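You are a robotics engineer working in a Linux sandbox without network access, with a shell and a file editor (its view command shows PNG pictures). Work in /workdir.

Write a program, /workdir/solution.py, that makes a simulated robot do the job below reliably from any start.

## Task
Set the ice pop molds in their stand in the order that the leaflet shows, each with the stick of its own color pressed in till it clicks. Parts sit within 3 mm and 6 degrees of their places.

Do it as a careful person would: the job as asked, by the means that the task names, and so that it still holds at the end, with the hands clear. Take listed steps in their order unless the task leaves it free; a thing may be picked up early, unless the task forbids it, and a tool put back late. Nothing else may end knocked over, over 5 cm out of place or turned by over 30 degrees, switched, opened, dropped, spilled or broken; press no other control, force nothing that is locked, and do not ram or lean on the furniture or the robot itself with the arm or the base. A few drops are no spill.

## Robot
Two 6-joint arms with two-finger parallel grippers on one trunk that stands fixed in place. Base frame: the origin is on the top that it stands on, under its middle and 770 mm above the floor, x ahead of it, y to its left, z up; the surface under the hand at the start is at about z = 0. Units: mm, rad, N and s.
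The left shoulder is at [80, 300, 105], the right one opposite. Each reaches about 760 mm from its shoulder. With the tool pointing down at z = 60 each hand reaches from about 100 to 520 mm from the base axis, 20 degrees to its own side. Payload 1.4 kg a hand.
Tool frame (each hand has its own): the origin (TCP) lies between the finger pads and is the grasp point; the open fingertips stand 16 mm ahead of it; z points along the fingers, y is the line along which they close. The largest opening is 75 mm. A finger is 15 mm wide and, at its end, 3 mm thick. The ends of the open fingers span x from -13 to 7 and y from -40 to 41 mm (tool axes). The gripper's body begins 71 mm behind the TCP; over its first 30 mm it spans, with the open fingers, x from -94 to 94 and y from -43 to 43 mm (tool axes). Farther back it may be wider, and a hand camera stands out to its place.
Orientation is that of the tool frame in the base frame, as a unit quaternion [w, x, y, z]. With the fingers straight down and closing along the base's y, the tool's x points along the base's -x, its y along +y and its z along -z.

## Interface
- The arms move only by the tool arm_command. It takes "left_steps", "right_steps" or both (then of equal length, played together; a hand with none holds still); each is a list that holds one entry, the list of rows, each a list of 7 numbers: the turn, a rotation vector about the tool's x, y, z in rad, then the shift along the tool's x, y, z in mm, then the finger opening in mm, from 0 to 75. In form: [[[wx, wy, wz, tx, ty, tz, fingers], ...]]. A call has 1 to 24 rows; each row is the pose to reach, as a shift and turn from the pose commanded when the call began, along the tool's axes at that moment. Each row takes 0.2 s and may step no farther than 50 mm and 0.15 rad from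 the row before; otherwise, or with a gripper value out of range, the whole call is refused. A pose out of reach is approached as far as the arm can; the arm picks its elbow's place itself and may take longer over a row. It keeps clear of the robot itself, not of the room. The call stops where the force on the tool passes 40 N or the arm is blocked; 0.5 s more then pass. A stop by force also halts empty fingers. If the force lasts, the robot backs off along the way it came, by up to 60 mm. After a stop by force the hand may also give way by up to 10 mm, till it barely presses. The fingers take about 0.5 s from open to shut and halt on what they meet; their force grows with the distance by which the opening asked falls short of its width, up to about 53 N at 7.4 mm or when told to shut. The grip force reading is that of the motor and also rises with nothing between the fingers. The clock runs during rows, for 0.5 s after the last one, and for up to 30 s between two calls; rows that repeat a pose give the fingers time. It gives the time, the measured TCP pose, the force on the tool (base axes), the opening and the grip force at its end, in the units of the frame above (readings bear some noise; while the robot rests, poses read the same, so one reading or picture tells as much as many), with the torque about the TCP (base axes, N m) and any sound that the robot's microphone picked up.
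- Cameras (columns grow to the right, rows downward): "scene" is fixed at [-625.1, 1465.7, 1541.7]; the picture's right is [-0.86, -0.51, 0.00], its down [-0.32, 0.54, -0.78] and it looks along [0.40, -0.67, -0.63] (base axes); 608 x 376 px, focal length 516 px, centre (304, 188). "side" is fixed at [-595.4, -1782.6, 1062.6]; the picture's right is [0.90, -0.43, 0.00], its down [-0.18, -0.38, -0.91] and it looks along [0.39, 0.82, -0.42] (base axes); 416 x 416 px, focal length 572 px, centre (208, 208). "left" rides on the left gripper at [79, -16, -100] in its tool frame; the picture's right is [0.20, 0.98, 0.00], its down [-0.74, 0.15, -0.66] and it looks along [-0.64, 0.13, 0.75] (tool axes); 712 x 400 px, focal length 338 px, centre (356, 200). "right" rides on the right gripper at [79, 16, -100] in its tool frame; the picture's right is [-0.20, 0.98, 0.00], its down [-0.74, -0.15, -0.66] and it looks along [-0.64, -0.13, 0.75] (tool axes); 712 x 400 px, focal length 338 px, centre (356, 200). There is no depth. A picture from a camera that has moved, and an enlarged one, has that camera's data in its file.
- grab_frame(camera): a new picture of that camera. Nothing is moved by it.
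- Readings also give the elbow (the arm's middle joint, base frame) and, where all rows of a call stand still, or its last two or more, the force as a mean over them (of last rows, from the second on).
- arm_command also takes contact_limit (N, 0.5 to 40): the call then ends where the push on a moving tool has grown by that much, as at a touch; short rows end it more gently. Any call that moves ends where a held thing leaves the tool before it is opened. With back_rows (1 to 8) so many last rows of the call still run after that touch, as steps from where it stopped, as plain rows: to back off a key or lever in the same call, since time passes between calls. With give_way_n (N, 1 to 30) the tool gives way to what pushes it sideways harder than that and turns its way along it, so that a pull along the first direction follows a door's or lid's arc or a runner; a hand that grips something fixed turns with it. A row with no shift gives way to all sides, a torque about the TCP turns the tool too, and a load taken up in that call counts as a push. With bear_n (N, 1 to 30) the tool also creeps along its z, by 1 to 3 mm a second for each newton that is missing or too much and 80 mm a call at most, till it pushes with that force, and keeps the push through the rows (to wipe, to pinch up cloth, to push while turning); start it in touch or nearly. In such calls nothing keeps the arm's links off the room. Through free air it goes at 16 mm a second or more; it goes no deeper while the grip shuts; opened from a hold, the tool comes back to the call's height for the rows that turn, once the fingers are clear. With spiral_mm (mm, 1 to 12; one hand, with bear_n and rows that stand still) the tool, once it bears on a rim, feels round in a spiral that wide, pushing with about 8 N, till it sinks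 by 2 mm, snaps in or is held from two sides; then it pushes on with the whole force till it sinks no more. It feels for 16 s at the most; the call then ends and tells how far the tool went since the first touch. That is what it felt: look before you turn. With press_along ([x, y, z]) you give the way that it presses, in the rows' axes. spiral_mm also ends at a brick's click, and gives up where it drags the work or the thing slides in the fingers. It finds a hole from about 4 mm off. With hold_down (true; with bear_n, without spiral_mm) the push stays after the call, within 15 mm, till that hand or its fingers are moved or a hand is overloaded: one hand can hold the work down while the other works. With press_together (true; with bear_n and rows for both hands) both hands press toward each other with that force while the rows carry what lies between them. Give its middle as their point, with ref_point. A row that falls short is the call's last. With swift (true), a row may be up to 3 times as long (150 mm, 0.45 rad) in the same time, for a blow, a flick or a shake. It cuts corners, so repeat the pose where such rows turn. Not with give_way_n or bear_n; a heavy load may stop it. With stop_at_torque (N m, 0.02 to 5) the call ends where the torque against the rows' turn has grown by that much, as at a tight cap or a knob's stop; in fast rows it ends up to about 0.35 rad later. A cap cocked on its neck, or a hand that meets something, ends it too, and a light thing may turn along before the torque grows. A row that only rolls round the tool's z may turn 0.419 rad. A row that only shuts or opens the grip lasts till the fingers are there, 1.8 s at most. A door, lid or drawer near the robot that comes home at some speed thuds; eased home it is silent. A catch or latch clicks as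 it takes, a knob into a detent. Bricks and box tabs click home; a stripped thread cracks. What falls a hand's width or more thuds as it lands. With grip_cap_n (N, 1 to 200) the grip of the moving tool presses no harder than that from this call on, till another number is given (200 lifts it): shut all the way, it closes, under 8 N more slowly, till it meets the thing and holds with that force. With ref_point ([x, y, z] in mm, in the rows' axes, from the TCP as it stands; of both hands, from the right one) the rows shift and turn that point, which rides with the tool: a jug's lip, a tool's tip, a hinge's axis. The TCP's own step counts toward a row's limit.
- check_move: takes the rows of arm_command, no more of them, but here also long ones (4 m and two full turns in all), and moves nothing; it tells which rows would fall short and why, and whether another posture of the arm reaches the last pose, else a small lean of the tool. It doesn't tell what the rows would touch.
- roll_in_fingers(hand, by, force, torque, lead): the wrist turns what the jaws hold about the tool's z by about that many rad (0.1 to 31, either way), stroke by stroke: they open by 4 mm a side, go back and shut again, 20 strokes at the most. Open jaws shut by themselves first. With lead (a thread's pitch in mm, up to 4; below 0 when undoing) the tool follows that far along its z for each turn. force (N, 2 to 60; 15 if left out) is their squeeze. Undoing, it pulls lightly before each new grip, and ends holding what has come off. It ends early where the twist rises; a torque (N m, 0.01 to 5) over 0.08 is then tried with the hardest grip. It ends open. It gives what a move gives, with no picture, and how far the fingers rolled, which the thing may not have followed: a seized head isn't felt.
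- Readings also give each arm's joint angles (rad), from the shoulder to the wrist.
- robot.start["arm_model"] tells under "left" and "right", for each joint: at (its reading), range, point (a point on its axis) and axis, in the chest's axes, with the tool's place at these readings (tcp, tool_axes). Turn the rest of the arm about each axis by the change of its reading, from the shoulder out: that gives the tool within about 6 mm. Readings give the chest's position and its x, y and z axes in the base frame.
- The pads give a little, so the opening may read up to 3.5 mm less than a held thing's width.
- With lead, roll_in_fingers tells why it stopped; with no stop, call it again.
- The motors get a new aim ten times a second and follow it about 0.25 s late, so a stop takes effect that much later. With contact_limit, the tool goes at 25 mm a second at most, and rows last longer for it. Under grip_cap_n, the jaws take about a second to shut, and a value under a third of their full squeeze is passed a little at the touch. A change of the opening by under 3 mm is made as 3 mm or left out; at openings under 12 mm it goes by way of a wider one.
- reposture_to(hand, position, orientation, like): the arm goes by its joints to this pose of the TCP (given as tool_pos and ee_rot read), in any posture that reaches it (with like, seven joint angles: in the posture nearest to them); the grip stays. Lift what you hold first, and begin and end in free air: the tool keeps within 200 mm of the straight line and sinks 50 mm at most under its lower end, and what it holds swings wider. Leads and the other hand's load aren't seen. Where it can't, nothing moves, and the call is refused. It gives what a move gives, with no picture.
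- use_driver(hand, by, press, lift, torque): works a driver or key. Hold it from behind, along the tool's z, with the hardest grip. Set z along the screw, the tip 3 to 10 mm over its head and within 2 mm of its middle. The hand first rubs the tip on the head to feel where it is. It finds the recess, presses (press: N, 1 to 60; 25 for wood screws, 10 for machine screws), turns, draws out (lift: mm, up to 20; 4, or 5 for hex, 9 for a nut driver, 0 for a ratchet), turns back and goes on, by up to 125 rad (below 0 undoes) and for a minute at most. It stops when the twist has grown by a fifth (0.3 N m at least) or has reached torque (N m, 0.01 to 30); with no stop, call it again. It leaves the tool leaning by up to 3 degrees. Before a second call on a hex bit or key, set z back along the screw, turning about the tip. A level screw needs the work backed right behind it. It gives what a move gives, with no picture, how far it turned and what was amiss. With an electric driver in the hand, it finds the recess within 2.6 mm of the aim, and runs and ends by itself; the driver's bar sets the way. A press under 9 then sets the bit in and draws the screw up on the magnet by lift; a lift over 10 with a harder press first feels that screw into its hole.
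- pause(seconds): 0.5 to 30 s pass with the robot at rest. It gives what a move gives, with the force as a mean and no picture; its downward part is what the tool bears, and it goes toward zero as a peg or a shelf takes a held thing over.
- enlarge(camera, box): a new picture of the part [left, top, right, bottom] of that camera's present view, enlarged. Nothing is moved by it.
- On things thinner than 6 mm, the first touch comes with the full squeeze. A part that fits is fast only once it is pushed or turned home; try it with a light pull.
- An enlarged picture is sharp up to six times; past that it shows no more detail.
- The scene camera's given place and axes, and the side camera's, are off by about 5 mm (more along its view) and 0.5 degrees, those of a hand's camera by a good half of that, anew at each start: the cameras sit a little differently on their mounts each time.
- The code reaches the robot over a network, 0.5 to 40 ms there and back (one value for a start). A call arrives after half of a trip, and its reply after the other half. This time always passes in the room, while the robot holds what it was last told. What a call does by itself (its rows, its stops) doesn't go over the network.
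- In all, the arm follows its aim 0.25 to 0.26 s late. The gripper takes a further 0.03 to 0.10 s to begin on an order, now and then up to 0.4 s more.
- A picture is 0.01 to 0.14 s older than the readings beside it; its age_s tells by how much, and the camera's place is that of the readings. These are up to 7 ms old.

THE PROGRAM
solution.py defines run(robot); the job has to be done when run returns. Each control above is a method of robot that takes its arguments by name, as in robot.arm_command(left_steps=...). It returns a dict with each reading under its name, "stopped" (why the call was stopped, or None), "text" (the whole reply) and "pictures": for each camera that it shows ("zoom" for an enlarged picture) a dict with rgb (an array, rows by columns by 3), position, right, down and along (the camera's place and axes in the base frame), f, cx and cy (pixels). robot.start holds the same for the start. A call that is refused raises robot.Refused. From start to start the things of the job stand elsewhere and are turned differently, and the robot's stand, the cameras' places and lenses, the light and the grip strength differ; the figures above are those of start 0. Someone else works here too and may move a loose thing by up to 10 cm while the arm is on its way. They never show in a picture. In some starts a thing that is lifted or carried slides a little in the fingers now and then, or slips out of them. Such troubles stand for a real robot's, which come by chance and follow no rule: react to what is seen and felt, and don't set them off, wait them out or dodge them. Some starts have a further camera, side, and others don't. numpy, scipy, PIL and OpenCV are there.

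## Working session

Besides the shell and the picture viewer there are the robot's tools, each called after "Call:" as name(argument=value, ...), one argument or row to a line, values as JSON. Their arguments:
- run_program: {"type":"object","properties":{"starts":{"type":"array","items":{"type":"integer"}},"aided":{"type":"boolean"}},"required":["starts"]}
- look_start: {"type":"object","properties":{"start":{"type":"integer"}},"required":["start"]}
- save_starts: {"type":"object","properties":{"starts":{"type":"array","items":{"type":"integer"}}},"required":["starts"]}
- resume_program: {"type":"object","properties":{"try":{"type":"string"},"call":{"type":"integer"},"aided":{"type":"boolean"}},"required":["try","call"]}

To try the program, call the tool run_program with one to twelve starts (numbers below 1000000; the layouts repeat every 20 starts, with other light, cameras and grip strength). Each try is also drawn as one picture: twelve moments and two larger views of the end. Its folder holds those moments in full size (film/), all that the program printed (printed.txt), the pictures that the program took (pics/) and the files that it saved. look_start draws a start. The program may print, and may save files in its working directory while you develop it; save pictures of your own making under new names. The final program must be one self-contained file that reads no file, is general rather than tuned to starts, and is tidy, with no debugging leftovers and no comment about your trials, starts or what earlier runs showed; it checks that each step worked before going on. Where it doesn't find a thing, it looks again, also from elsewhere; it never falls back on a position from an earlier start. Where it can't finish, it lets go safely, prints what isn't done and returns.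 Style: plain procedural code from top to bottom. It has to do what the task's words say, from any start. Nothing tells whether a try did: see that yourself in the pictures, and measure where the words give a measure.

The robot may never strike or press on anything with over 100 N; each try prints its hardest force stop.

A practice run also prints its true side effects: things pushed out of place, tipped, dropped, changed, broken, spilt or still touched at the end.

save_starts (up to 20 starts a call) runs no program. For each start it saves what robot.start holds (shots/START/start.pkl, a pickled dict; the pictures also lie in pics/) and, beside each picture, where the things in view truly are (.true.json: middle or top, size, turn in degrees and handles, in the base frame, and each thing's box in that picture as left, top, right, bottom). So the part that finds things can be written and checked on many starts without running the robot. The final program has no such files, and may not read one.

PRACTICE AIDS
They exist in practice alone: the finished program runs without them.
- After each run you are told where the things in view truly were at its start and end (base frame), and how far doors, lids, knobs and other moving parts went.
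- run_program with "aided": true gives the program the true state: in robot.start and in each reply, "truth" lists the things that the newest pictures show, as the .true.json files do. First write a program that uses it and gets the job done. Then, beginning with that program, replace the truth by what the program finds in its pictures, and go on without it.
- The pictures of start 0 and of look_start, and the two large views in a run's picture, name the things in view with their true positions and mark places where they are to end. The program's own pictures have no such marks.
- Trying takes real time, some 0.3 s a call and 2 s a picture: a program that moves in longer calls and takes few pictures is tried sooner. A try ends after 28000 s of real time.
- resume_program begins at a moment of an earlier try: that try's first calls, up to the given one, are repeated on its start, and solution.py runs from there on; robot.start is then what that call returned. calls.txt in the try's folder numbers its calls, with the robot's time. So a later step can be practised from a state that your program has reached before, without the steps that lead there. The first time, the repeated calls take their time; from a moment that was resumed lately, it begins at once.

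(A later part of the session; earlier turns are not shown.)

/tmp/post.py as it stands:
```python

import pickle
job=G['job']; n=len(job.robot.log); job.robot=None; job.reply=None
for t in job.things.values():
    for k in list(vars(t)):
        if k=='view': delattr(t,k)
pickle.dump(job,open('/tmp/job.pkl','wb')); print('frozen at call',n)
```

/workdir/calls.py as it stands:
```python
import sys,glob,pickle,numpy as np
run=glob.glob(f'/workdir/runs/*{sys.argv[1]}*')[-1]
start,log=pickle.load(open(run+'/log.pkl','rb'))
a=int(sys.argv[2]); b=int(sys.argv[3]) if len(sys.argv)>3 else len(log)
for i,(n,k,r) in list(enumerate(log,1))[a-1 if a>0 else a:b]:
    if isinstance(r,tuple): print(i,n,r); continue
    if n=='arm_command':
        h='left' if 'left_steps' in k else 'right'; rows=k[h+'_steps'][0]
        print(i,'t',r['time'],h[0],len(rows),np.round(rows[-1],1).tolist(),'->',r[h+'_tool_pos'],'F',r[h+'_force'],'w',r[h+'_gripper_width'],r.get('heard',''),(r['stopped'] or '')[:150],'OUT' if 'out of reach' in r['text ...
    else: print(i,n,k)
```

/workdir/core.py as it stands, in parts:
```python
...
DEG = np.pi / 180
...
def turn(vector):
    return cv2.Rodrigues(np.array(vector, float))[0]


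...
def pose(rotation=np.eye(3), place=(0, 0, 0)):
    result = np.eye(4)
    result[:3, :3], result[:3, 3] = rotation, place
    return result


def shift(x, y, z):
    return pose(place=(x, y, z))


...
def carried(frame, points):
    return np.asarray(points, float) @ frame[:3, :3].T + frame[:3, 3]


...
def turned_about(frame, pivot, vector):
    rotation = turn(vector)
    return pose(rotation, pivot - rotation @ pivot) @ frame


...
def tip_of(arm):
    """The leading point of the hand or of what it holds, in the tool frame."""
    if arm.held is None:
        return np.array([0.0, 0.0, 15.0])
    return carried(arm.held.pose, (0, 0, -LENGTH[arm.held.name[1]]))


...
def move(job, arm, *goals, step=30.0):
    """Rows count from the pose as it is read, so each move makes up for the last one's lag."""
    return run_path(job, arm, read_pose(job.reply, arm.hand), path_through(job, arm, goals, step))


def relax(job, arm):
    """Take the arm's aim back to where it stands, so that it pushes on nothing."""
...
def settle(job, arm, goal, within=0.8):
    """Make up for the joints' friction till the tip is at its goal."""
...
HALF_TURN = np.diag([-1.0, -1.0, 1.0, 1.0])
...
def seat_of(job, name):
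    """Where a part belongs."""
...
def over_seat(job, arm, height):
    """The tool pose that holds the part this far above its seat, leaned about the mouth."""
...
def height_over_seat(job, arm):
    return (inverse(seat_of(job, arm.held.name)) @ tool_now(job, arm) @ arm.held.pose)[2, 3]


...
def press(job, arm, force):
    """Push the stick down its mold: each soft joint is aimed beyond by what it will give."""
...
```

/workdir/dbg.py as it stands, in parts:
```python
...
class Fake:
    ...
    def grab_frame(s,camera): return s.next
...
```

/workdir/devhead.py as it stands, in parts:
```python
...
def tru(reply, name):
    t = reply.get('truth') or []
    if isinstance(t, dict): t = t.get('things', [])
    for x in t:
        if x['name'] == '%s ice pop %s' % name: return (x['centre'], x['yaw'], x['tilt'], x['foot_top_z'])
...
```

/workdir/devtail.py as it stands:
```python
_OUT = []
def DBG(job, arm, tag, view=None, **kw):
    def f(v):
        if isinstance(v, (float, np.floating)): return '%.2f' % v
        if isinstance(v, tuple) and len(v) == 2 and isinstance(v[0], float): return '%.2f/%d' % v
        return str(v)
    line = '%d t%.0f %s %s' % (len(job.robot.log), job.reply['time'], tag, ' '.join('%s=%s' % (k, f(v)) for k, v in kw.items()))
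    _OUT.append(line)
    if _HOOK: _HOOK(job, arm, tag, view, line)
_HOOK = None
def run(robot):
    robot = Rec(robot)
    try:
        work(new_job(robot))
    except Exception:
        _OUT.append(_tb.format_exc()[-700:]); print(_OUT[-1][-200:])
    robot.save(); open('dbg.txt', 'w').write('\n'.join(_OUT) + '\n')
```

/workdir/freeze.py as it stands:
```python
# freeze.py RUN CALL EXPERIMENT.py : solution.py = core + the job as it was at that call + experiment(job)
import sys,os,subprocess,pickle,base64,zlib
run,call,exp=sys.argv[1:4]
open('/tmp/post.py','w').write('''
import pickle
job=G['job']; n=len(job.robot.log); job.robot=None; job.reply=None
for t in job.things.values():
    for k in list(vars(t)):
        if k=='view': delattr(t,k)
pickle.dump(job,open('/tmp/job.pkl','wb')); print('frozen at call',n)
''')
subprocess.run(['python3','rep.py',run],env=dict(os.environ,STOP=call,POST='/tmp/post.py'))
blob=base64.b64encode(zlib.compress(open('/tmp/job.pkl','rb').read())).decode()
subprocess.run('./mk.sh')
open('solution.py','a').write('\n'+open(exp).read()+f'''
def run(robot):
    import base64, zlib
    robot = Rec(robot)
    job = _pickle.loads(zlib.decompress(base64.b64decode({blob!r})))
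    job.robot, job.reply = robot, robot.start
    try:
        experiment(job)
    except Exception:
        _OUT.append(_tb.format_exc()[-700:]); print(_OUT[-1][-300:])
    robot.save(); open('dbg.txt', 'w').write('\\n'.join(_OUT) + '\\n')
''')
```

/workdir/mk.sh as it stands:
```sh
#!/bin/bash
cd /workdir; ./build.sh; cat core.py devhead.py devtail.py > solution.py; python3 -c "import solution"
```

```bash
cd /workdir && cat runs/020_start2/dbg.txt | cut -c1-200; cat > e1.py <<'E'
def experiment(job):
    arm = job.arms['right']; name = arm.held.name
    def tr(n): t = tru(job.reply, n); return np.r_[t[0], t[1], t[2]]
    def say(tag): DBG(job, arm, tag, h=height_over_seat(job, arm), rel=tr(name) - tr((name[0], 'mold')), mold=tr((name[0], 'mold')), F=job.reply['right_force'], snaps=job.snaps)
    relax(job, arm); job.robot.grab_frame(camera='right')
    for h in (10, 25, 40):
        move(job, arm, over_seat(job, arm, h), step=9); say('up')
    move(job, arm, over_seat(job, arm, 4), step=9); say('down'); relax(job, arm)
    for force in (10, 16, 22, 22, 28, 34):
        press(job, arm, force); say('  rel')
        if job.snaps: break
E
python3 freeze.py 016_start2 39 e1.py
```

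```text
4 t290 press 10 h0=31.82 h=26.35 F=[-0.3, -0.9, 11.9] heard=None stop=None truth=([354.0, -89.0, 125.0], -90.0, 1, [71.0, 178.0])
5 t291   rel h=27.16 rel=[ 0.  1. 64.  0.  1.] F=[-0.8, -1.6, -2.7] snaps=0
6 t294 press 14 h0=27.16 h=22.66 F=[0.2, -2.0, 14.5] heard=None stop=None truth=([354.0, -89.0, 122.0], -90.0, 1, [68.0, 175.0])
7 t295   rel h=23.55 rel=[ 0.  1. 59.  0.  1.] F=[4.5, 1.6, 2.1] snaps=0
8 t297 press 14 h0=23.55 h=21.51 F=[0.1, -1.6, 16.9] heard=None stop=None truth=([354.0, -89.0, 121.0], -90.0, 1, [67.0, 174.0])
9 t298   rel h=22.70 rel=[ 0.  1. 60.  0.  2.] F=[0.3, -0.6, 0.4] snaps=0
10 t300 press 18 h0=22.70 h=10.22 F=[1.3, -1.3, 18.7] heard=None stop=None truth=([355.0, -89.0, 109.0], -91.0, 1, [55.0, 163.0])
11 t302   rel h=7.94 rel=[ 1.  1. 45. -1.  1.] F=[-2.0, -2.4, -3.8] snaps=0
12 t304 press 18 h0=7.94 h=-1.89 F=[-0.9, -3.3, 14.5] heard=snap stop=None truth=([354.0, -88.0, 97.0], -90.0, 1, [44.0, 151.0])
13 t305   rel h=-0.31 rel=[ 0.  1. 37.  0.  1.] F=[-3.5, -2.3, -3.7] snaps=1
frozen at call 39
```

Call:
resume_program(
  try="016_start2",
  call=220,
  aided=true,
)

```text
start 2: the program ran to its end; ended at 275 s after 18 calls; force stops 1, the hardest at 40 N; side effects: pop stick red is still touched; picture: runs/021_start2/film.png
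truly, at the start (base frame, mm): red ice pop mold middle [315.0, 230.0, 53.0], turned -90.0 degrees; orange ice pop mold middle [237.0, 380.0, 53.0], turned -90.0 degrees; yellow ice pop mold middle [393.0, 305.0, 53.0], turned -90.0 degrees; green ice pop mold middle [237.0, 230.0, 53.0], turned -90.0 degrees; teal ice pop mold middle [315.0, 380.0, 53.0], turned -90.0 degrees; blue ice pop mold middle [393.0, 230.0, 53.0], turned -90.0 degrees; purple ice pop mold middle [237.0, 305.0, 53.0], turned -90.0 degrees; pink ice pop mold middle [393.0, 380.0, 53.0], turned -90.0 degrees; red ice pop stick middle [237.0, -360.0, 66.0], turned -90.0 degrees; orange ice pop stick middle [392.0, -285.0, 66.0], turned -90.0 degrees; yellow ice pop stick middle [316.0, -210.0, 66.0], turned -90.0 degrees; green ice pop stick middle [392.0, -360.0, 66.0], turned -90.0 degrees; teal ice pop stick middle [236.0, -210.0, 66.0], turned -90.0 degrees; blue ice pop stick middle [316.0, -360.0, 66.0], turned -90.0 degrees; purple ice pop stick middle [392.0, -210.0, 66.0], turned -90.0 degrees; pink ice pop stick middle [237.0, -285.0, 66.0], turned -90.0 degrees
truly, at the end (base frame, mm): red ice pop mold middle [356.0, 110.0, 61.0], turned -90.0 degrees; orange ice pop mold middle [355.0, 43.0, 61.0], turned -90.0 degrees; yellow ice pop mold middle [355.0, -23.0, 61.0], turned -90.0 degrees; green ice pop mold middle [354.0, -89.0, 61.0], turned -90.0 degrees; teal ice pop mold middle [294.0, 110.0, 61.0], turned -90.0 degrees; blue ice pop mold middle [294.0, 43.0, 61.0], turned -90.0 degrees; purple ice pop mold middle [295.0, -23.0, 61.0], turned -90.0 degrees; pink ice pop mold middle [294.0, -89.0, 61.0], turned -89.0 degrees; red ice pop stick middle [356.0, 110.0,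 96.0], turned -91.0 degrees; orange ice pop stick middle [392.0, -285.0, 66.0], turned -90.0 degrees; yellow ice pop stick middle [316.0, -210.0, 66.0], turned -90.0 degrees; green ice pop stick middle [392.0, -360.0, 66.0], turned -90.0 degrees; teal ice pop stick middle [236.0, -210.0, 66.0], turned -90.0 degrees; purple ice pop stick middle [392.0, -210.0, 66.0], turned -90.0 degrees; pink ice pop stick middle [237.0, -285.0, 66.0], turned -90.0 degrees; ice pop stand middle [325.0, 10.0, 52.0], turned -90.0 degrees
```

```bash
cd /workdir && cat runs/021_start2/dbg.txt | cut -c1-200
```

```text
3 t249 up h=-0.63 rel=[ 1.  2. 37. -2. -1.] mold=[353. 107.  66. -90.   2.] F=[-1.1, -4.3, -2.5] snaps=0
4 t251 up h=25.72 rel=[ 0.  0. 36. -1.  0.] mold=[353. 107.  90. -90.   1.] F=[-3.0, -5.0, -2.7] snaps=0
5 t252 up h=36.74 rel=[-1.  0. 37. -1.  0.] mold=[353. 106. 100. -90.   2.] F=[1.2, 0.5, -0.7] snaps=0
6 t253 down h=9.46 rel=[ 0.  0. 36. -1.  1.] mold=[354. 108.  74. -90.   0.] F=[-3.6, -7.9, -4.8] snaps=0
8 t256 press 10 h0=11.71 h=-4.42 F=[0.5, 0.7, 5.8] heard=None stop=None truth=([354.0, 110.0, 97.0], -92.0, 1, [44.0, 151.0])
9 t257   rel h=-1.76 rel=[ 0.  1. 36. -2.  0.] mold=[354. 108.  62. -90.   1.] F=[4.9, 7.2, 3.7] snaps=0
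10 t260 press 16 h0=0 h=-5.91 F=[0.3, -0.7, 12.4] heard=None stop=None truth=([354.0, 110.0, 97.0], -92.0, 1, [44.0, 151.0])
11 t261   rel h=-2.82 rel=[ 0.  1. 36. -2.  0.] mold=[354. 108.  62. -90.   1.] F=[0.6, 0.4, 0.1] snaps=0
12 t263 press 22 h0=0 h=-9.16 F=[0.2, -2.2, 18.6] heard=None stop=None truth=([354.0, 110.0, 97.0], -91.0, 1, [43.0, 150.0])
13 t264   rel h=-4.07 rel=[ 0.  1. 36. -1.  1.] mold=[354. 108.  61. -90.   0.] F=[-5.2, -7.8, -3.7] snaps=0
14 t267 press 22 h0=0 h=-10.21 F=[-0.4, -3.0, 19.5] heard=None stop=None truth=([354.0, 109.0, 96.0], -91.0, 1, [43.0, 150.0])
15 t268   rel h=-5.04 rel=[ 0.  0. 35. -1.  1.] mold=[354. 109.  61. -90.   0.] F=[-3.1, -7.4, -1.5] snaps=0
16 t270 press 28 h0=0 h=-15.97 F=[1.9, 0.8, 27.2] heard=None stop=None truth=([354.0, 109.0, 96.0], -91.0, 1, [43.0, 150.0])
17 t272   rel h=-4.83 rel=[ 0.  0. 35. -1.  0.] mold=[354. 109.  61. -90.   1.] F=[3.6, 4.4, 5.7] snaps=0
18 t274 press 34 h0=0 h=-5.25 F=[3.1, 5.1, 5.0] heard=None stop=stopped in row 9 (right hand): the force on the tool passed its limit at 40 N (the readings are from after the stop); the commanded pose
18 t274   rel h=-5.25 rel=[ 0.  0. 35. -1.  0.] mold=[356. 110.  61. -90.   0.] F=[3.1, 5.1, 5.0] snaps=0
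```

```bash
cd /workdir && python3 - <<'E'
import pickle,glob,os
for run in sorted(glob.glob('runs/01[04689]*')+glob.glob('runs/02*')):
    start,log=pickle.load(open(run+'/log.pkl','rb'))
    out=[]
    for i,(n,k,r) in enumerate(log,1):
        if isinstance(r,tuple): continue
        l=[x for x in r['text'].split('\n') if 'heard' in x or 'sound' in x or 'snap' in x or 'click' in x]
        if l: out.append('%d:%s:%s'%(i,n[:3],l))
    print(run,' '.join(out))
E
python3 calls.py 016_start2 29 44 | cut -c1-190
```

```text
runs/010_start1 192:arm:['heard: snap'] 213:arm:['heard: snap'] 232:arm:['heard: snap'] 285:arm:['heard: snap'] 313:arm:['heard: snap'] 341:arm:['heard: snap'] 366:arm:['heard: snap']
runs/010_start2 179:arm:['heard: snap'] 197:arm:['heard: snap'] 223:arm:['heard: snap'] 273:arm:['heard: snap']
runs/010_start3 219:arm:['heard: snap'] 240:arm:['heard: snap'] 269:arm:['heard: snap'] 295:arm:['heard: snap'] 324:arm:['heard: snap'] 353:arm:['heard: snap'] 379:arm:['heard: snap'] 409:arm:['heard: snap']
runs/014_start2 
runs/016_start2 
runs/018_start2 
runs/019_start2 
runs/020_start2 12:arm:['heard: snap']
runs/021_start2 
29 t 229.8 r 6 [0.0, 0.1, -0.0, 17.1, 6.4, 37.2, 0.0] -> [358.7, 101.5, 167.1] F [-1.8, -3.5, 3.0] w 21.1   
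30 t 230.5 r 1 [-0.0, -0.0, 0.0, -7.9, -2.0, -17.0, 0.0] -> [357.5, 101.8, 167.4] F [5.2, 6.8, 5.6] w 21.1   
31 t 232.9 r 9 [0.0, 0.2, -0.0, 38.3, 1.7, 35.8, 0.0] -> [359.0, 102.4, 165.2] F [-0.8, -2.2, 10.1] w 21.1   
32 t 234.0 r 3 [-0.0, -0.2, 0.0, -31.5, -4.5, -39.7, 0.0] -> [358.8, 101.5, 161.8] F [2.8, 4.6, 1.0] w 21.1   
33 t 236.3 r 9 [0.0, 0.1, -0.0, 38.9, 3.3, 37.8, 0.0] -> [358.2, 101.2, 164.1] F [-1.7, -2.1, 11.1] w 21.1   
34 t 237.5 r 3 [-0.0, -0.2, 0.0, -32.9, -5.5, -45.4, 0.0] -> [359.4, 101.6, 166.2] F [3.8, 6.9, 3.3] w 21.1   
35 t 239.8 r 9 [0.1, 0.3, -0.1, 60.9, 2.4, 49.7, 0.0] -> [358.3, 104.0, 142.8] F [1.1, -0.1, 10.6] w 21.1   
36 t 241.2 r 3 [-0.0, -0.2, 0.0, -40.3, -2.7, -41.5, 0.0] -> [361.2, 105.1, 144.6] F [4.1, 8.3, 4.1] w 20.7   
37 t 243.5 r 9 [0.0, 0.2, -0.1, 61.2, -0.7, 43.6, 0.0] -> [356.5, 102.7, 137.1] F [-2.1, -3.5, 12.0] w 20.7   
38 t 244.6 r 3 [-0.0, -0.2, 0.1, -43.0, -3.1, -50.2, 0.0] -> [359.4, 103.2, 139.3] F [-6.0, -8.7, -5.1] w 20.7   
39 t 247.0 r 9 [0.1, 0.3, -0.1, 79.7, -1.1, 51.3, 0.0] -> [355.0, 101.5, 135.6] F [-0.8, -3.4, 18.6] w 20.7   
40 t 248.5 r 5 [-0.1, -0.3, 0.1, -53.1, -5.8, -71.6, 0.0] -> [357.9, 103.9, 139.2] F [-3.2, -8.4, -2.6] w 20.7   
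41 t 250.8 r 9 [0.1, 0.4, -0.1, 101.3, -4.0, 61.9, 0.0] -> [353.9, 99.4, 128.5] F [2.0, -0.7, 25.0] w 20.7   
42 t 252.6 r 6 [-0.1, -0.4, 0.1, -59.9, -8.7, -87.7, 0.0] -> [357.7, 103.1, 138.5] F [-1.8, -4.7, 0.8] w 20.7   
43 t 255.0 r 9 [0.1, 0.5, -0.1, 122.3, -5.1, 70.5, 0.0] -> [359.4, 102.9, 138.7] F [3.0, 5.2, 3.8] w 20.7  stopped in row 9 (right hand): the arm was blocked; the commanded pose is now the m
44 t 257.3 r 9 [0.1, 0.6, -0.1, 146.0, -6.2, 75.2, 0.0] -> [359.5, 102.7, 138.5] F [4.1, 5.7, 5.0] w 20.7  stopped in row 9 (right hand): the arm was blocked; the commanded pose is now the m
```

```bash
cd /workdir && cat > e1.py <<'E'
def experiment(job):
    arm = job.arms['right']; name = arm.held.name
    job.snaps = 0; job.last_seen = {}; arm.aim = None; arm.parked = False
    arm.held.flip = np.eye(4) if seat_of(job, name)[0, 0] > 0 else HALF_TURN
    def at(h, dx, dy, spin):
        g = over_seat(job, arm, h)
        return shift(dx, dy, 0) @ turned_about(g, carried(g, tip_of(arm)), (0, 0, spin * DEG))
    def tr(n): t = tru(job.reply, n); return np.r_[t[0], t[1], t[2]]
    job.robot.grab_frame(camera='right')
    for dx, dy, spin in [(4,0,0),(-4,0,0),(0,6,0),(0,-6,0),(0,0,12),(3,0,0),(-3,0,0),(0,4,0),(0,-4,0),(0,0,6),(2,0,0),(-2,0,0),(0,2,0),(0,-2,0),(1,0,0),(-1,0,0),(0,0,0),(0,0,0)]:
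        move(job, arm, at(45, dx, dy, spin), step=12); settle(job, arm, at(45, dx, dy, spin), 0.8)
        a = tr(name) - tr(('green', 'mold'))
        move(job, arm, at(14, dx, dy, spin), step=7)
        DBG(job, arm, 'probe', d=(dx, dy, spin), h=height_over_seat(job, arm), before=a, after=tr(name) - tr(('green', 'mold')), F=job.reply['right_force'], heard=job.reply.get('heard'))
        relax(job, arm)
        if a[2] < 70: break
E
python3 freeze.py 010_start2 237 e1.py
```

```text
frozen at call 237
```

Call:
resume_program(
  try="010_start2",
  call=237,
  aided=true,
)

```text
start 2: the program ran to its end; ended at 306 s after 22 calls; force stops 0; side effects: pop stick green is still touched; picture: runs/022_start2/film.png
truly, at the start (base frame, mm): red ice pop mold middle [315.0, 230.0, 53.0], turned -90.0 degrees; orange ice pop mold middle [237.0, 380.0, 53.0], turned -90.0 degrees; yellow ice pop mold middle [393.0, 305.0, 53.0], turned -90.0 degrees; green ice pop mold middle [237.0, 230.0, 53.0], turned -90.0 degrees; teal ice pop mold middle [315.0, 380.0, 53.0], turned -90.0 degrees; blue ice pop mold middle [393.0, 230.0, 53.0], turned -90.0 degrees; purple ice pop mold middle [237.0, 305.0, 53.0], turned -90.0 degrees; pink ice pop mold middle [393.0, 380.0, 53.0], turned -90.0 degrees; red ice pop stick middle [237.0, -360.0, 66.0], turned -90.0 degrees; orange ice pop stick middle [392.0, -285.0, 66.0], turned -90.0 degrees; yellow ice pop stick middle [316.0, -210.0, 66.0], turned -90.0 degrees; green ice pop stick middle [392.0, -360.0, 66.0], turned -90.0 degrees; teal ice pop stick middle [236.0, -210.0, 66.0], turned -90.0 degrees; blue ice pop stick middle [316.0, -360.0, 66.0], turned -90.0 degrees; purple ice pop stick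 middle [392.0, -210.0, 66.0], turned -90.0 degrees; pink ice pop stick middle [237.0, -285.0, 66.0], turned -90.0 degrees
truly, at the end (base frame, mm): red ice pop mold middle [354.0, 108.0, 61.0], turned -90.0 degrees; orange ice pop mold middle [354.0, 42.0, 61.0], turned -90.0 degrees; yellow ice pop mold middle [356.0, -24.0, 61.0], turned -90.0 degrees; green ice pop mold middle [355.0, -90.0, 61.0], turned -90.0 degrees; teal ice pop mold middle [294.0, 110.0, 61.0], turned -90.0 degrees; blue ice pop mold middle [294.0, 43.0, 61.0], turned -90.0 degrees; purple ice pop mold middle [295.0, -23.0, 61.0], turned -90.0 degrees; pink ice pop mold middle [296.0, -90.0, 61.0], turned -90.0 degrees; red ice pop stick middle [354.0, 109.0, 97.0], turned -90.0 degrees; orange ice pop stick middle [354.0, 43.0, 97.0], turned -90.0 degrees; yellow ice pop stick middle [355.0, -23.0, 96.0], turned -90.0 degrees; green ice pop stick middle [355.0, -91.0, 125.0], turned -90.0 degrees; teal ice pop stick middle [236.0, -210.0, 66.0], turned -90.0 degrees; blue ice pop stick middle [316.0, -360.0, 66.0], turned -90.0 degrees; purple ice pop stick middle [392.0, -210.0, 66.0], turned -90.0 degrees; pink ice pop stick middle [237.0, -285.0, 66.0], turned -90.0 degrees
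```

```bash
cd /workdir && cat runs/022_start2/dbg.txt | cut -c1-200
```

```text
4 t289 probe d=(4, 0, 0) h=12.22 before=[ 4.  1. 82.  0.  0.] after=[ 5.  1. 49.  0.  1.] F=[0.8, 0.9, 1.4] heard=None
8 t293 probe d=(-4, 0, 0) h=13.47 before=[-3.  0. 82.  0.  1.] after=[-3.  0. 50.  0.  1.] F=[1.2, 1.1, 0.4] heard=None
13 t298 probe d=(0, 6, 0) h=12.45 before=[ 1.  6. 81.  0.  1.] after=[ 2.  7. 49.  0.  1.] F=[2.0, 1.7, 1.6] heard=None
21 t306 probe d=(0, -6, 0) h=26.55 before=[ 1.  0. 64.  0.  0.] after=[ 0. -1. 64.  0.  2.] F=[-0.7, 3.8, 7.5] heard=None
```

```bash
cd /workdir && cat > e1.py <<'E'
def experiment(job):
    arm = job.arms['right']; name = arm.held.name
    def tr(n): t = tru(job.reply, n); return np.r_[t[0], t[1], t[2]]
    def say(tag): DBG(job, arm, tag, h=height_over_seat(job, arm), rel=tr(name) - tr((name[0], 'mold')), mold=tr((name[0], 'mold')), F=job.reply['right_force'], snaps=job.snaps)
    relax(job, arm); job.robot.grab_frame(camera='right'); say('start')
    arm.held.pose = arm.held.pose @ pose(turn([0, 0, -4 * DEG]))
    for force in (10, 14, 16, 16, 16, 18, 22, 28):
        press(job, arm, force); say('  rel')
        if job.snaps: break
E
python3 freeze.py 016_start2 29 e1.py
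```

```text
frozen at call 29
```

Call:
resume_program(
  try="016_start2",
  call=210,
  aided=true,
)

```text
start 2: the program ran to its end; ended at 241 s after 8 calls; force stops 0; side effects: pop stick red is still touched; picture: runs/023_start2/film.png
truly, at the start (base frame, mm): red ice pop mold middle [315.0, 230.0, 53.0], turned -90.0 degrees; orange ice pop mold middle [237.0, 380.0, 53.0], turned -90.0 degrees; yellow ice pop mold middle [393.0, 305.0, 53.0], turned -90.0 degrees; green ice pop mold middle [237.0, 230.0, 53.0], turned -90.0 degrees; teal ice pop mold middle [315.0, 380.0, 53.0], turned -90.0 degrees; blue ice pop mold middle [393.0, 230.0, 53.0], turned -90.0 degrees; purple ice pop mold middle [237.0, 305.0, 53.0], turned -90.0 degrees; pink ice pop mold middle [393.0, 380.0, 53.0], turned -90.0 degrees; red ice pop stick middle [237.0, -360.0, 66.0], turned -90.0 degrees; orange ice pop stick middle [392.0, -285.0, 66.0], turned -90.0 degrees; yellow ice pop stick middle [316.0, -210.0, 66.0], turned -90.0 degrees; green ice pop stick middle [392.0, -360.0, 66.0], turned -90.0 degrees; teal ice pop stick middle [236.0, -210.0, 66.0], turned -90.0 degrees; blue ice pop stick middle [316.0, -360.0, 66.0], turned -90.0 degrees; purple ice pop stick middle [392.0, -210.0, 66.0], turned -90.0 degrees; pink ice pop stick middle [237.0, -285.0, 66.0], turned -90.0 degrees
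truly, at the end (base frame, mm): red ice pop mold middle [355.0, 110.0, 61.0], turned -89.0 degrees; orange ice pop mold middle [355.0, 43.0, 61.0], turned -90.0 degrees; yellow ice pop mold middle [355.0, -23.0, 61.0], turned -90.0 degrees; green ice pop mold middle [354.0, -89.0, 61.0], turned -90.0 degrees; teal ice pop mold middle [294.0, 110.0, 61.0], turned -90.0 degrees; blue ice pop mold middle [294.0, 43.0, 61.0], turned -90.0 degrees; purple ice pop mold middle [295.0, -23.0, 61.0], turned -90.0 degrees; pink ice pop mold middle [295.0, -89.0, 61.0], turned -89.0 degrees; red ice pop stick middle [355.0, 111.0, 97.0], turned -87.0 degrees; yellow ice pop stick middle [316.0, -210.0, 66.0], turned -90.0 degrees; teal ice pop stick middle [236.0, -210.0, 66.0], turned -90.0 degrees; purple ice pop stick middle [392.0, -210.0, 66.0], turned -90.0 degrees; pink ice pop stick middle [237.0, -285.0, 66.0], turned -90.0 degrees; ice pop stand middle [325.0, 10.0, 52.0], turned -90.0 degrees; black work board middle [315.0, 10.0, 22.0], turned -90.0 degrees; ice pop leaflet middle [565.0, 25.0, 133.0], turned -90.0 degrees
```

```bash
cd /workdir && cat runs/023_start2/dbg.txt | cut -c1-160
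```

```text
2 t230 start h=18.34 rel=[-1.  0. 57. -1.  1.] mold=[355. 110.  61. -90.   0.] F=[4.3, 6.8, 3.9] snaps=0
3 t233 press 10 h0=18.34 h=13.27 F=[1.7, 2.5, 13.3] heard=None stop=None truth=([355.0, 110.0, 115.0], -87.0, 1, [62.0, 169.0])
4 t234   rel h=14.06 rel=[ 0.  1. 53.  1.  1.] mold=[355. 109.  61. -88.   0.] F=[-4.0, -6.0, -2.4] snaps=0
5 t236 press 14 h0=14.06 h=-4.09 F=[0.3, -0.5, 10.0] heard=None stop=None truth=([355.0, 111.0, 98.0], -87.0, 1, [45.0, 152.0])
6 t237   rel h=-2.33 rel=[ 0.  1. 37.  1.  1.] mold=[355. 109.  61. -88.   0.] F=[3.0, 4.0, 2.5] snaps=0
7 t240 press 16 h0=0 h=-6.02 F=[-0.4, -2.0, 13.8] heard=snap stop=None truth=([355.0, 110.0, 97.0], -87.0, 1, [44.0, 151.0])
8 t241   rel h=-3.12 rel=[ 0.  0. 36.  2.  1.] mold=[355. 110.  61. -89.   0.] F=[4.7, 8.1, 4.2] snaps=1
```

```bash
cd /workdir && cat > e1.py <<'E'
def experiment(job):
    arm = job.arms['right']; name = arm.held.name
    def tr(n): t = tru(job.reply, n); return np.r_[t[0], t[1], t[2]]
    def say(tag): DBG(job, arm, tag, h=height_over_seat(job, arm), rel=tr(name) - tr((name[0], 'mold')), mold=tr((name[0], 'mold')), F=job.reply['right_force'], snaps=job.snaps)
    relax(job, arm); job.robot.grab_frame(camera='right'); say('start')
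    for spin, force in ((4, 10), (0, 14), (0, 16), (0, 16), (0, 20), (-4, 20), (-4, 20), (-2, 20), (0, 26)):
        arm.held.pose = arm.held.pose @ pose(turn([0, 0, spin * DEG]))
        press(job, arm, force); say('  rel')
        if job.snaps: break
E
python3 freeze.py 016_start2 29 e1.py
```

```text
frozen at call 29
```

Call:
resume_program(
  try="016_start2",
  call=210,
  aided=true,
)

```text
start 2: the program ran to its end; ended at 255 s after 16 calls; force stops 0; side effects: pop stick red is still touched; picture: runs/024_start2/film.png
truly, at the start (base frame, mm): red ice pop mold middle [315.0, 230.0, 53.0], turned -90.0 degrees; orange ice pop mold middle [237.0, 380.0, 53.0], turned -90.0 degrees; yellow ice pop mold middle [393.0, 305.0, 53.0], turned -90.0 degrees; green ice pop mold middle [237.0, 230.0, 53.0], turned -90.0 degrees; teal ice pop mold middle [315.0, 380.0, 53.0], turned -90.0 degrees; blue ice pop mold middle [393.0, 230.0, 53.0], turned -90.0 degrees; purple ice pop mold middle [237.0, 305.0, 53.0], turned -90.0 degrees; pink ice pop mold middle [393.0, 380.0, 53.0], turned -90.0 degrees; red ice pop stick middle [237.0, -360.0, 66.0], turned -90.0 degrees; orange ice pop stick middle [392.0, -285.0, 66.0], turned -90.0 degrees; yellow ice pop stick middle [316.0, -210.0, 66.0], turned -90.0 degrees; green ice pop stick middle [392.0, -360.0, 66.0], turned -90.0 degrees; teal ice pop stick middle [236.0, -210.0, 66.0], turned -90.0 degrees; blue ice pop stick middle [316.0, -360.0, 66.0], turned -90.0 degrees; purple ice pop stick middle [392.0, -210.0, 66.0], turned -90.0 degrees; pink ice pop stick middle [237.0, -285.0, 66.0], turned -90.0 degrees
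truly, at the end (base frame, mm): red ice pop mold middle [354.0, 108.0, 61.0], turned -90.0 degrees; orange ice pop mold middle [355.0, 43.0, 61.0], turned -90.0 degrees; yellow ice pop mold middle [355.0, -23.0, 61.0], turned -90.0 degrees; green ice pop mold middle [354.0, -89.0, 61.0], turned -90.0 degrees; teal ice pop mold middle [294.0, 110.0, 61.0], turned -90.0 degrees; blue ice pop mold middle [294.0, 43.0, 61.0], turned -90.0 degrees; purple ice pop mold middle [295.0, -23.0, 61.0], turned -90.0 degrees; pink ice pop mold middle [294.0, -90.0, 61.0], turned -89.0 degrees; red ice pop stick middle [354.0, 109.0, 96.0], turned -91.0 degrees; orange ice pop stick middle [392.0, -285.0, 66.0], turned -90.0 degrees; yellow ice pop stick middle [316.0, -210.0, 66.0], turned -90.0 degrees; green ice pop stick middle [392.0, -360.0, 66.0], turned -90.0 degrees; teal ice pop stick middle [236.0, -210.0, 66.0], turned -90.0 degrees; purple ice pop stick middle [392.0, -210.0, 66.0], turned -90.0 degrees; pink ice pop stick middle [237.0, -285.0, 66.0], turned -90.0 degrees; ice pop stand middle [325.0, 10.0, 52.0], turned -90.0 degrees
```

```bash
cd /workdir && cat runs/024_start2/dbg.txt | cut -c1-160
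```

```text
2 t230 start h=18.34 rel=[-1.  0. 57. -1.  1.] mold=[355. 110.  61. -90.   0.] F=[4.3, 6.8, 3.9] snaps=0
3 t233 press 10 h0=18.34 h=13.43 F=[-1.2, -2.1, 8.8] heard=None stop=None truth=([355.0, 110.0, 115.0], -95.0, 1, [62.0, 169.0])
4 t234   rel h=15.52 rel=[ 0.  1. 54. -3.  1.] mold=[355. 109.  61. -92.   0.] F=[2.1, 4.3, 2.7] snaps=0
5 t236 press 14 h0=15.52 h=-3.70 F=[-2.8, -6.6, 8.4] heard=None stop=None truth=([355.0, 110.0, 99.0], -95.0, 1, [46.0, 152.0])
6 t237   rel h=-3.08 rel=[ 0.  1. 37. -3.  1.] mold=[355. 109.  61. -92.   0.] F=[-2.6, -5.0, -1.4] snaps=0
7 t240 press 16 h0=0 h=-5.27 F=[0.9, -0.6, 14.9] heard=None stop=None truth=([355.0, 110.0, 98.0], -98.0, 1, [45.0, 151.0])
8 t241   rel h=-2.70 rel=[ 0.  1. 37. -5.  1.] mold=[355. 109.  61. -92.   0.] F=[-0.4, -1.8, -1.2] snaps=0
9 t243 press 16 h0=0 h=-5.59 F=[1.0, -1.2, 15.0] heard=None stop=None truth=([355.0, 110.0, 98.0], -98.0, 0, [45.0, 151.0])
10 t244   rel h=-3.13 rel=[ 0.  1. 37. -5.  0.] mold=[355. 109.  61. -93.   0.] F=[-3.6, -8.1, -3.7] snaps=0
11 t247 press 20 h0=0 h=-8.39 F=[1.1, -1.4, 18.3] heard=None stop=None truth=([355.0, 110.0, 98.0], -98.0, 1, [44.0, 151.0])
12 t248   rel h=-3.88 rel=[ 0.  1. 37. -5.  0.] mold=[355. 109.  61. -93.   0.] F=[-2.1, -5.6, -1.7] snaps=0
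13 t250 press 20 h0=0 h=-9.58 F=[2.3, 0.1, 18.8] heard=None stop=None truth=([354.0, 110.0, 97.0], -95.0, 1, [44.0, 151.0])
14 t252   rel h=-4.45 rel=[ 0.  1. 36. -3.  1.] mold=[355. 109.  61. -92.   0.] F=[3.6, 3.0, 4.2] snaps=0
15 t254 press 20 h0=0 h=-10.69 F=[0.9, -1.8, 19.8] heard=snap stop=None truth=([354.0, 109.0, 96.0], -92.0, 1, [43.0, 150.0])
16 t255   rel h=-6.03 rel=[ 0.  1. 35. -1.  1.] mold=[354. 108.  61. -90.   0.] F=[-1.4, -3.5, 1.6] snaps=1
```

```bash
cd /workdir && ls && wc -l src/*.py devhead.py devtail.py && cat src/1_base.py src/2_arm.py
```

```text
build.sh
calib.py
calib2.py
calib3.py
calls.py
colstat.py
core.py
dbg.py
devhead.py
devtail.py
e1.py
exp1.py
exp_head.py
fing.py
fing2.py
fit_006_start1.pkl
fit_006_start6.pkl
fit_all.pkl
freeze.py
gen_poses.py
kin.py
lib_motion.py
mk.sh
mont.py
pics
rep.py
runs
shots
solution.py
src
src_v1
start0
t1.py
t10.py
t11.py
t12.py
t13.py
t14.py
t15.py
t16.py
t17.py
t2.py
t3.py
t4.py
t5.py
v
vis0.py
  132 src/1_base.py
  133 src/2_arm.py
  283 src/3_see.py
  245 src/4_map.py
  168 src/5_move.py
   87 src/6_survey.py
  301 src/7_handle.py
   37 devhead.py
   17 devtail.py
 1403 total
"""Set ice pop molds in their stand as the leaflet shows and click each one's stick in.

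The hand cameras fit outline models to what they see. One Kalman filter holds the
things' poses together with each arm's reading errors, so moves are made in true
coordinates. Poses are 4 x 4 matrices; lengths are in mm.
"""
from types import SimpleNamespace

import cv2
import numpy as np
from scipy.spatial import ConvexHull
from scipy.spatial.transform import Rotation

HANDS = {"left": 1, "right": -1}
JOINTS = [0, 1, 3, 4, 5, 6]
DEG = np.pi / 180
UP = np.array([0.0, 0.0, 1.0])

# Hue, half width of the hue band and least saturation of each colour.
COLOURS = {
    "red": (0, 7, 0.5), "orange": (23, 10, 0.66), "yellow": (48, 11, 0.55),
    "green": (103, 25, 0.35), "teal": (175, 22, 0.35), "blue": (224, 14, 0.55),
    "purple": (281, 24, 0.33), "pink": (333, 20, 0.22),
}

# A part's frame lies in the middle of its top, y along its wide side, z up.
MAT_Z = 9.0
LENGTH = {"mold": 88.0, "stick": 106.0}
STANDING_Z = {"mold": MAT_Z + 88.0, "stick": MAT_Z + 110.0}
COLLAR = 10.0
TRAY = 45.0
PLATE_Z = MAT_Z + 86.0
HOLES = [np.array([x, y, 0.0]) for x in (30, -30) for y in (99, 33, -33, -99)]


class Trouble(Exception):
    """A step did not work out."""


# ---------------------------------------------------------------- geometry

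def turn(vector):
    return cv2.Rodrigues(np.array(vector, float))[0]


def turn_vector(matrix):
    return Rotation.from_matrix(matrix).as_rotvec()


def pose(rotation=np.eye(3), place=(0, 0, 0)):
    result = np.eye(4)
    result[:3, :3], result[:3, 3] = rotation, place
    return result


def shift(x, y, z):
    return pose(place=(x, y, z))


def inverse(frame):
    return pose(frame[:3, :3].T, -frame[:3, :3].T @ frame[:3, 3])


def carried(frame, points):
    return np.asarray(points, float) @ frame[:3, :3].T + frame[:3, 3]


def nudged(frame, change):
    """The frame shifted by change[:3] and turned about its origin by change[3:]."""
    return pose(turn(change[3:]) @ frame[:3, :3], frame[:3, 3] + change[:3])


def gap(start, end):
    """The change that nudges start onto end."""
    return np.r_[end[:3, 3] - start[:3, 3], turn_vector(end[:3, :3] @ start[:3, :3].T)]


def turned_about(frame, pivot, vector):
    rotation = turn(vector)
    return pose(rotation, pivot - rotation @ pivot) @ frame


def pointing(place, heading, tilt):
    """A tool pose whose fingers lean by tilt from straight down toward heading (degrees)."""
    down = np.diag([-1.0, 1.0, -1.0])
    return pose(turn([0, 0, heading * DEG]) @ turn([0, -tilt * DEG, 0]) @ down, place)


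def lean_of(frame):
    return np.arccos(np.clip(frame[2, 2], -1, 1)) / DEG


def ring(depth, width, radius, z):
    """Corners of a rounded rectangle, counterclockwise."""
    angles = np.concatenate([np.linspace(k, k + 1, 5) for k in range(4)]) * np.pi / 2
    signs = np.repeat([(1, 1), (-1, 1), (-1, -1), (1, -1)], 5, axis=0)
    flat = signs * [depth / 2 - radius, width / 2 - radius]
    flat = flat + radius * np.c_[np.cos(angles), np.sin(angles)]
    return np.c_[flat, np.full(20, z)]


def solid(*rings):
    return np.vstack([ring(*sizes) for sizes in rings])


# Each part is a list of convex solids.
SHAPES = {
    "mold": [
        solid((27.6, 47, 8, 0), (29, 49, 8.8, -1.5), (29, 49, 8.8, -COLLAR)),
        solid((24, 42.6, 7.7, -COLLAR), (17.7, 34.7, 4.6, -88)),
    ],
    "stick": [
        solid((8.8, 17.6, 4, 0), (12.2, 22, 4.4, -3), (12.2, 22, 4.4, -25), (11, 17, 3, -41)),
        solid((32, 52, 8.4, -36.7), (33, 53, 8.9, -38), (33, 53, 8.9, -41), (22, 42, 6, -TRAY)),
        solid((4, 11.7, 1, -TRAY), (4, 11.7, 1, -102), (3, 7, 1, -106)),
    ],
}
STAND_BOX = solid((120.6, 288.4, 6.5, 0), (120.6, 288.4, 6.5, MAT_Z - PLATE_Z))


def finger_solids(opening):
    """Both fingers as convex solids in the tool frame."""
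    sections = [
        [(back, 0, z), (front, 0, z), (outer, thick, z), (back, 2, z)]
        for z, back, front, outer, thick in (
            (14.4, -5.3, 6.7, 6.7, 2.6), (-12.7, -26, 7, 7, 7.2),
            (-50.1, -48.8, 9, 2.4, 27), (-69, -60, 7.3, 7.3, 30.5))
    ]
    pieces = [np.vstack(sections[:2]), np.vstack(sections[1:])]
    return [(piece + [0, opening / 2, 0]) * [1, side, 1] for side in (1, -1) for piece in pieces]


# ---------------------------------------------------------------- the arms and their errors

# Per arm: joint offsets, joint sag per N m, shift and turn of its foot, and of its camera.
ARM_SPREAD = np.r_[
    np.array([0.7, 0.7, 0.8, 2.5, 2.0, 2.5, 0.01, 0.07, 0.15, 0.2, 0.2, 0.01]) * DEG,
    15, 7, 8, 0.5 * DEG, DEG, 0.5 * DEG, 0.3, 0.3, 0.3, [0.35 * DEG] * 3]
ARM_SAG = np.array([0, 0.04, 0, 0.3, 0.25, 0]) * DEG
LINK_KG = np.array([1.3, 1.0, 0.4, 0.4, 0.7])
PLAY = np.r_[[0.6] * 3, [0.22 * DEG] * 3]
JOINT_MARGIN = np.array([0.05, 0.05, 0.25, 0.05, 0.05, 0.05])


def picture_pose(picture):
    axes = np.array([picture["right"], picture["down"], picture["along"]]).T
    return pose(Rotation.from_matrix(axes).as_matrix(), picture["position"])


def read_pose(reply, hand):
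    rotation = Rotation.from_quat(np.roll(reply[hand + "_ee_rot"], -1))
    return pose(rotation.as_matrix(), reply[hand + "_tool_pos"])


def new_arm(start, hand, first_index):
    model = start["arm_model"][hand]
    chest = pose(np.array(start["chest axes"]).T, start["chest position"])
    axes = np.array(model["axis"])[JOINTS] @ chest[:3, :3].T
    tool_axes = Rotation.from_matrix(np.array(model["tool_axes"]).T).as_matrix()
    stated_mount = inverse(read_pose(start, hand)) @ picture_pose(start["pictures"][hand])
    return SimpleNamespace(
        hand=hand, side=HANDS[hand], rest=np.array(model["at"])[JOINTS],
        limits=np.array(model["range"])[JOINTS],
        axes=axes / np.linalg.norm(axes, axis=1)[:, None],
        points=carried(chest, np.array(model["point"])[JOINTS]),
        tool=chest @ pose(tool_axes, model["tcp"]),
        stated_mount=stated_mount, mount=stated_mount,
        errors=np.r_[np.zeros(6), ARM_SAG, np.zeros(12)],
        index=np.arange(first_index, first_index + 24),
        opening=75.0, held=None, aim=None, parked=False)


def chain(arm, angles):
    """The tool pose at these joint angles, with each joint's axis and a point on it."""
    rotation, place, axes, points = np.eye(3), np.zeros(3), [], []
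    for axis, point, angle in zip(arm.axes, arm.points, angles - arm.rest):
        axes.append(rotation @ axis)
        points.append(rotation @ point + place)
        rotation = rotation @ turn(axis * angle)
        place = points[-1] - rotation @ point
    return pose(rotation, place) @ arm.tool, np.array(axes), np.array(points)


def gravity_torques(tool, axes, points):
    middles = np.array([(points[1] + points[2]) / 2, (points[2] + points[3]) / 2,
                        points[4], points[5], carried(tool, (-40, 0, -100))])
    beyond = np.triu(np.ones((6, 5)), -1) * LINK_KG
    levers = beyond @ middles - beyond.sum(1)[:, None] * points
    return (axes * np.cross(levers, -9.81e-3 * UP)).sum(1)


def true_tool(arm, angles, errors):
    torques = gravity_torques(*chain(arm, angles))
    tool = chain(arm, angles + errors[:6] + errors[6:12] * torques)[0]
    return shift(*errors[12:15]) @ turned_about(tool, arm.points[0], errors[15:18])


def true_mount(arm, errors):
    return pose(turn(errors[21:]), errors[18:21]) @ arm.mount


def camera_slopes(arm, angles):
    """How the camera's pose changes with each of the arm's errors."""
    tool, axes, points = chain(arm, angles)
    place = (tool @ arm.mount)[:3, 3]
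    joints = np.c_[np.cross(axes, place - points), axes].T
    foot = np.eye(6)
    foot[:3, 3:] = np.cross(np.eye(3), place - points[0]).T
    sag = joints * gravity_torques(tool, axes, points)
    mount = np.kron(np.eye(2), tool[:3, :3])
    mount[:3, 3:] = np.cross(tool[:3, :3].T, place - tool[:3, 3]).T
    return np.c_[joints, sag, foot, mount]


def solve_joints(arm, goal, errors=None):
    """Joint readings that give this pose as read or, with errors, in truth; None if none do."""
    angles = arm.rest.copy()
    offset = goal[:3, 3] - arm.points[0]
    angles[0] = np.arctan2(offset[1], offset[0]) * arm.axes[0, 2]
    wanted = goal
    for _ in range(1 if errors is None else 3):
        for _ in range(25):
            tool, axes, points = chain(arm, angles)
            miss = gap(tool, wanted) * [1, 1, 1, 200, 200, 200]
            if np.abs(miss).max() < 0.02:
                break
            slopes = np.c_[np.cross(axes, tool[:3, 3] - points), 200 * axes].T
            step = np.linalg.solve(slopes.T @ slopes + np.eye(6), slopes.T @ miss)
            angles += step * min(1, 0.4 / np.abs(step).max())
        else:
            return None
        if errors is not None:
            wanted = tool @ inverse(true_tool(arm, angles, errors)) @ goal
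    return angles


def reach(arm, goal, room=0.0):
    """Joint readings for a true pose, or None where that leaves a joint too little room."""
    angles = solve_joints(arm, goal, arm.errors)
    if angles is None:
        return None
    inside = np.minimum(angles - arm.limits[:, 0], arm.limits[:, 1] - angles)
    return angles if (inside > JOINT_MARGIN + room * np.array([1, 1, 2, 1, 1, 1])).all() else None


def lean_to_reach(arm, goal, pivot, most=40):
    """The goal leaned away from the shoulder about pivot, no more than it takes to reach it."""
    outward = (goal[:3, 3] - arm.points[0]) * [1, 1, 0]
    axis = np.cross(outward, UP) / np.linalg.norm(outward)
    for lean in np.arange(0, most + 0.1, 1.5):
        leaned = turned_about(goal, pivot, axis * lean * DEG)
        if reach(arm, leaned) is not None:
            return leaned
    return None


def joint_readings(job, arm, as_read=None):
    angles = solve_joints(arm, read_pose(job.reply, arm.hand) if as_read is None else as_read)
    return np.array(job.reply[arm.hand + "_joint angles"])[JOINTS] if angles is None else angles


def tool_now(job, arm):
    return true_tool(arm, joint_readings(job, arm), arm.errors)
```

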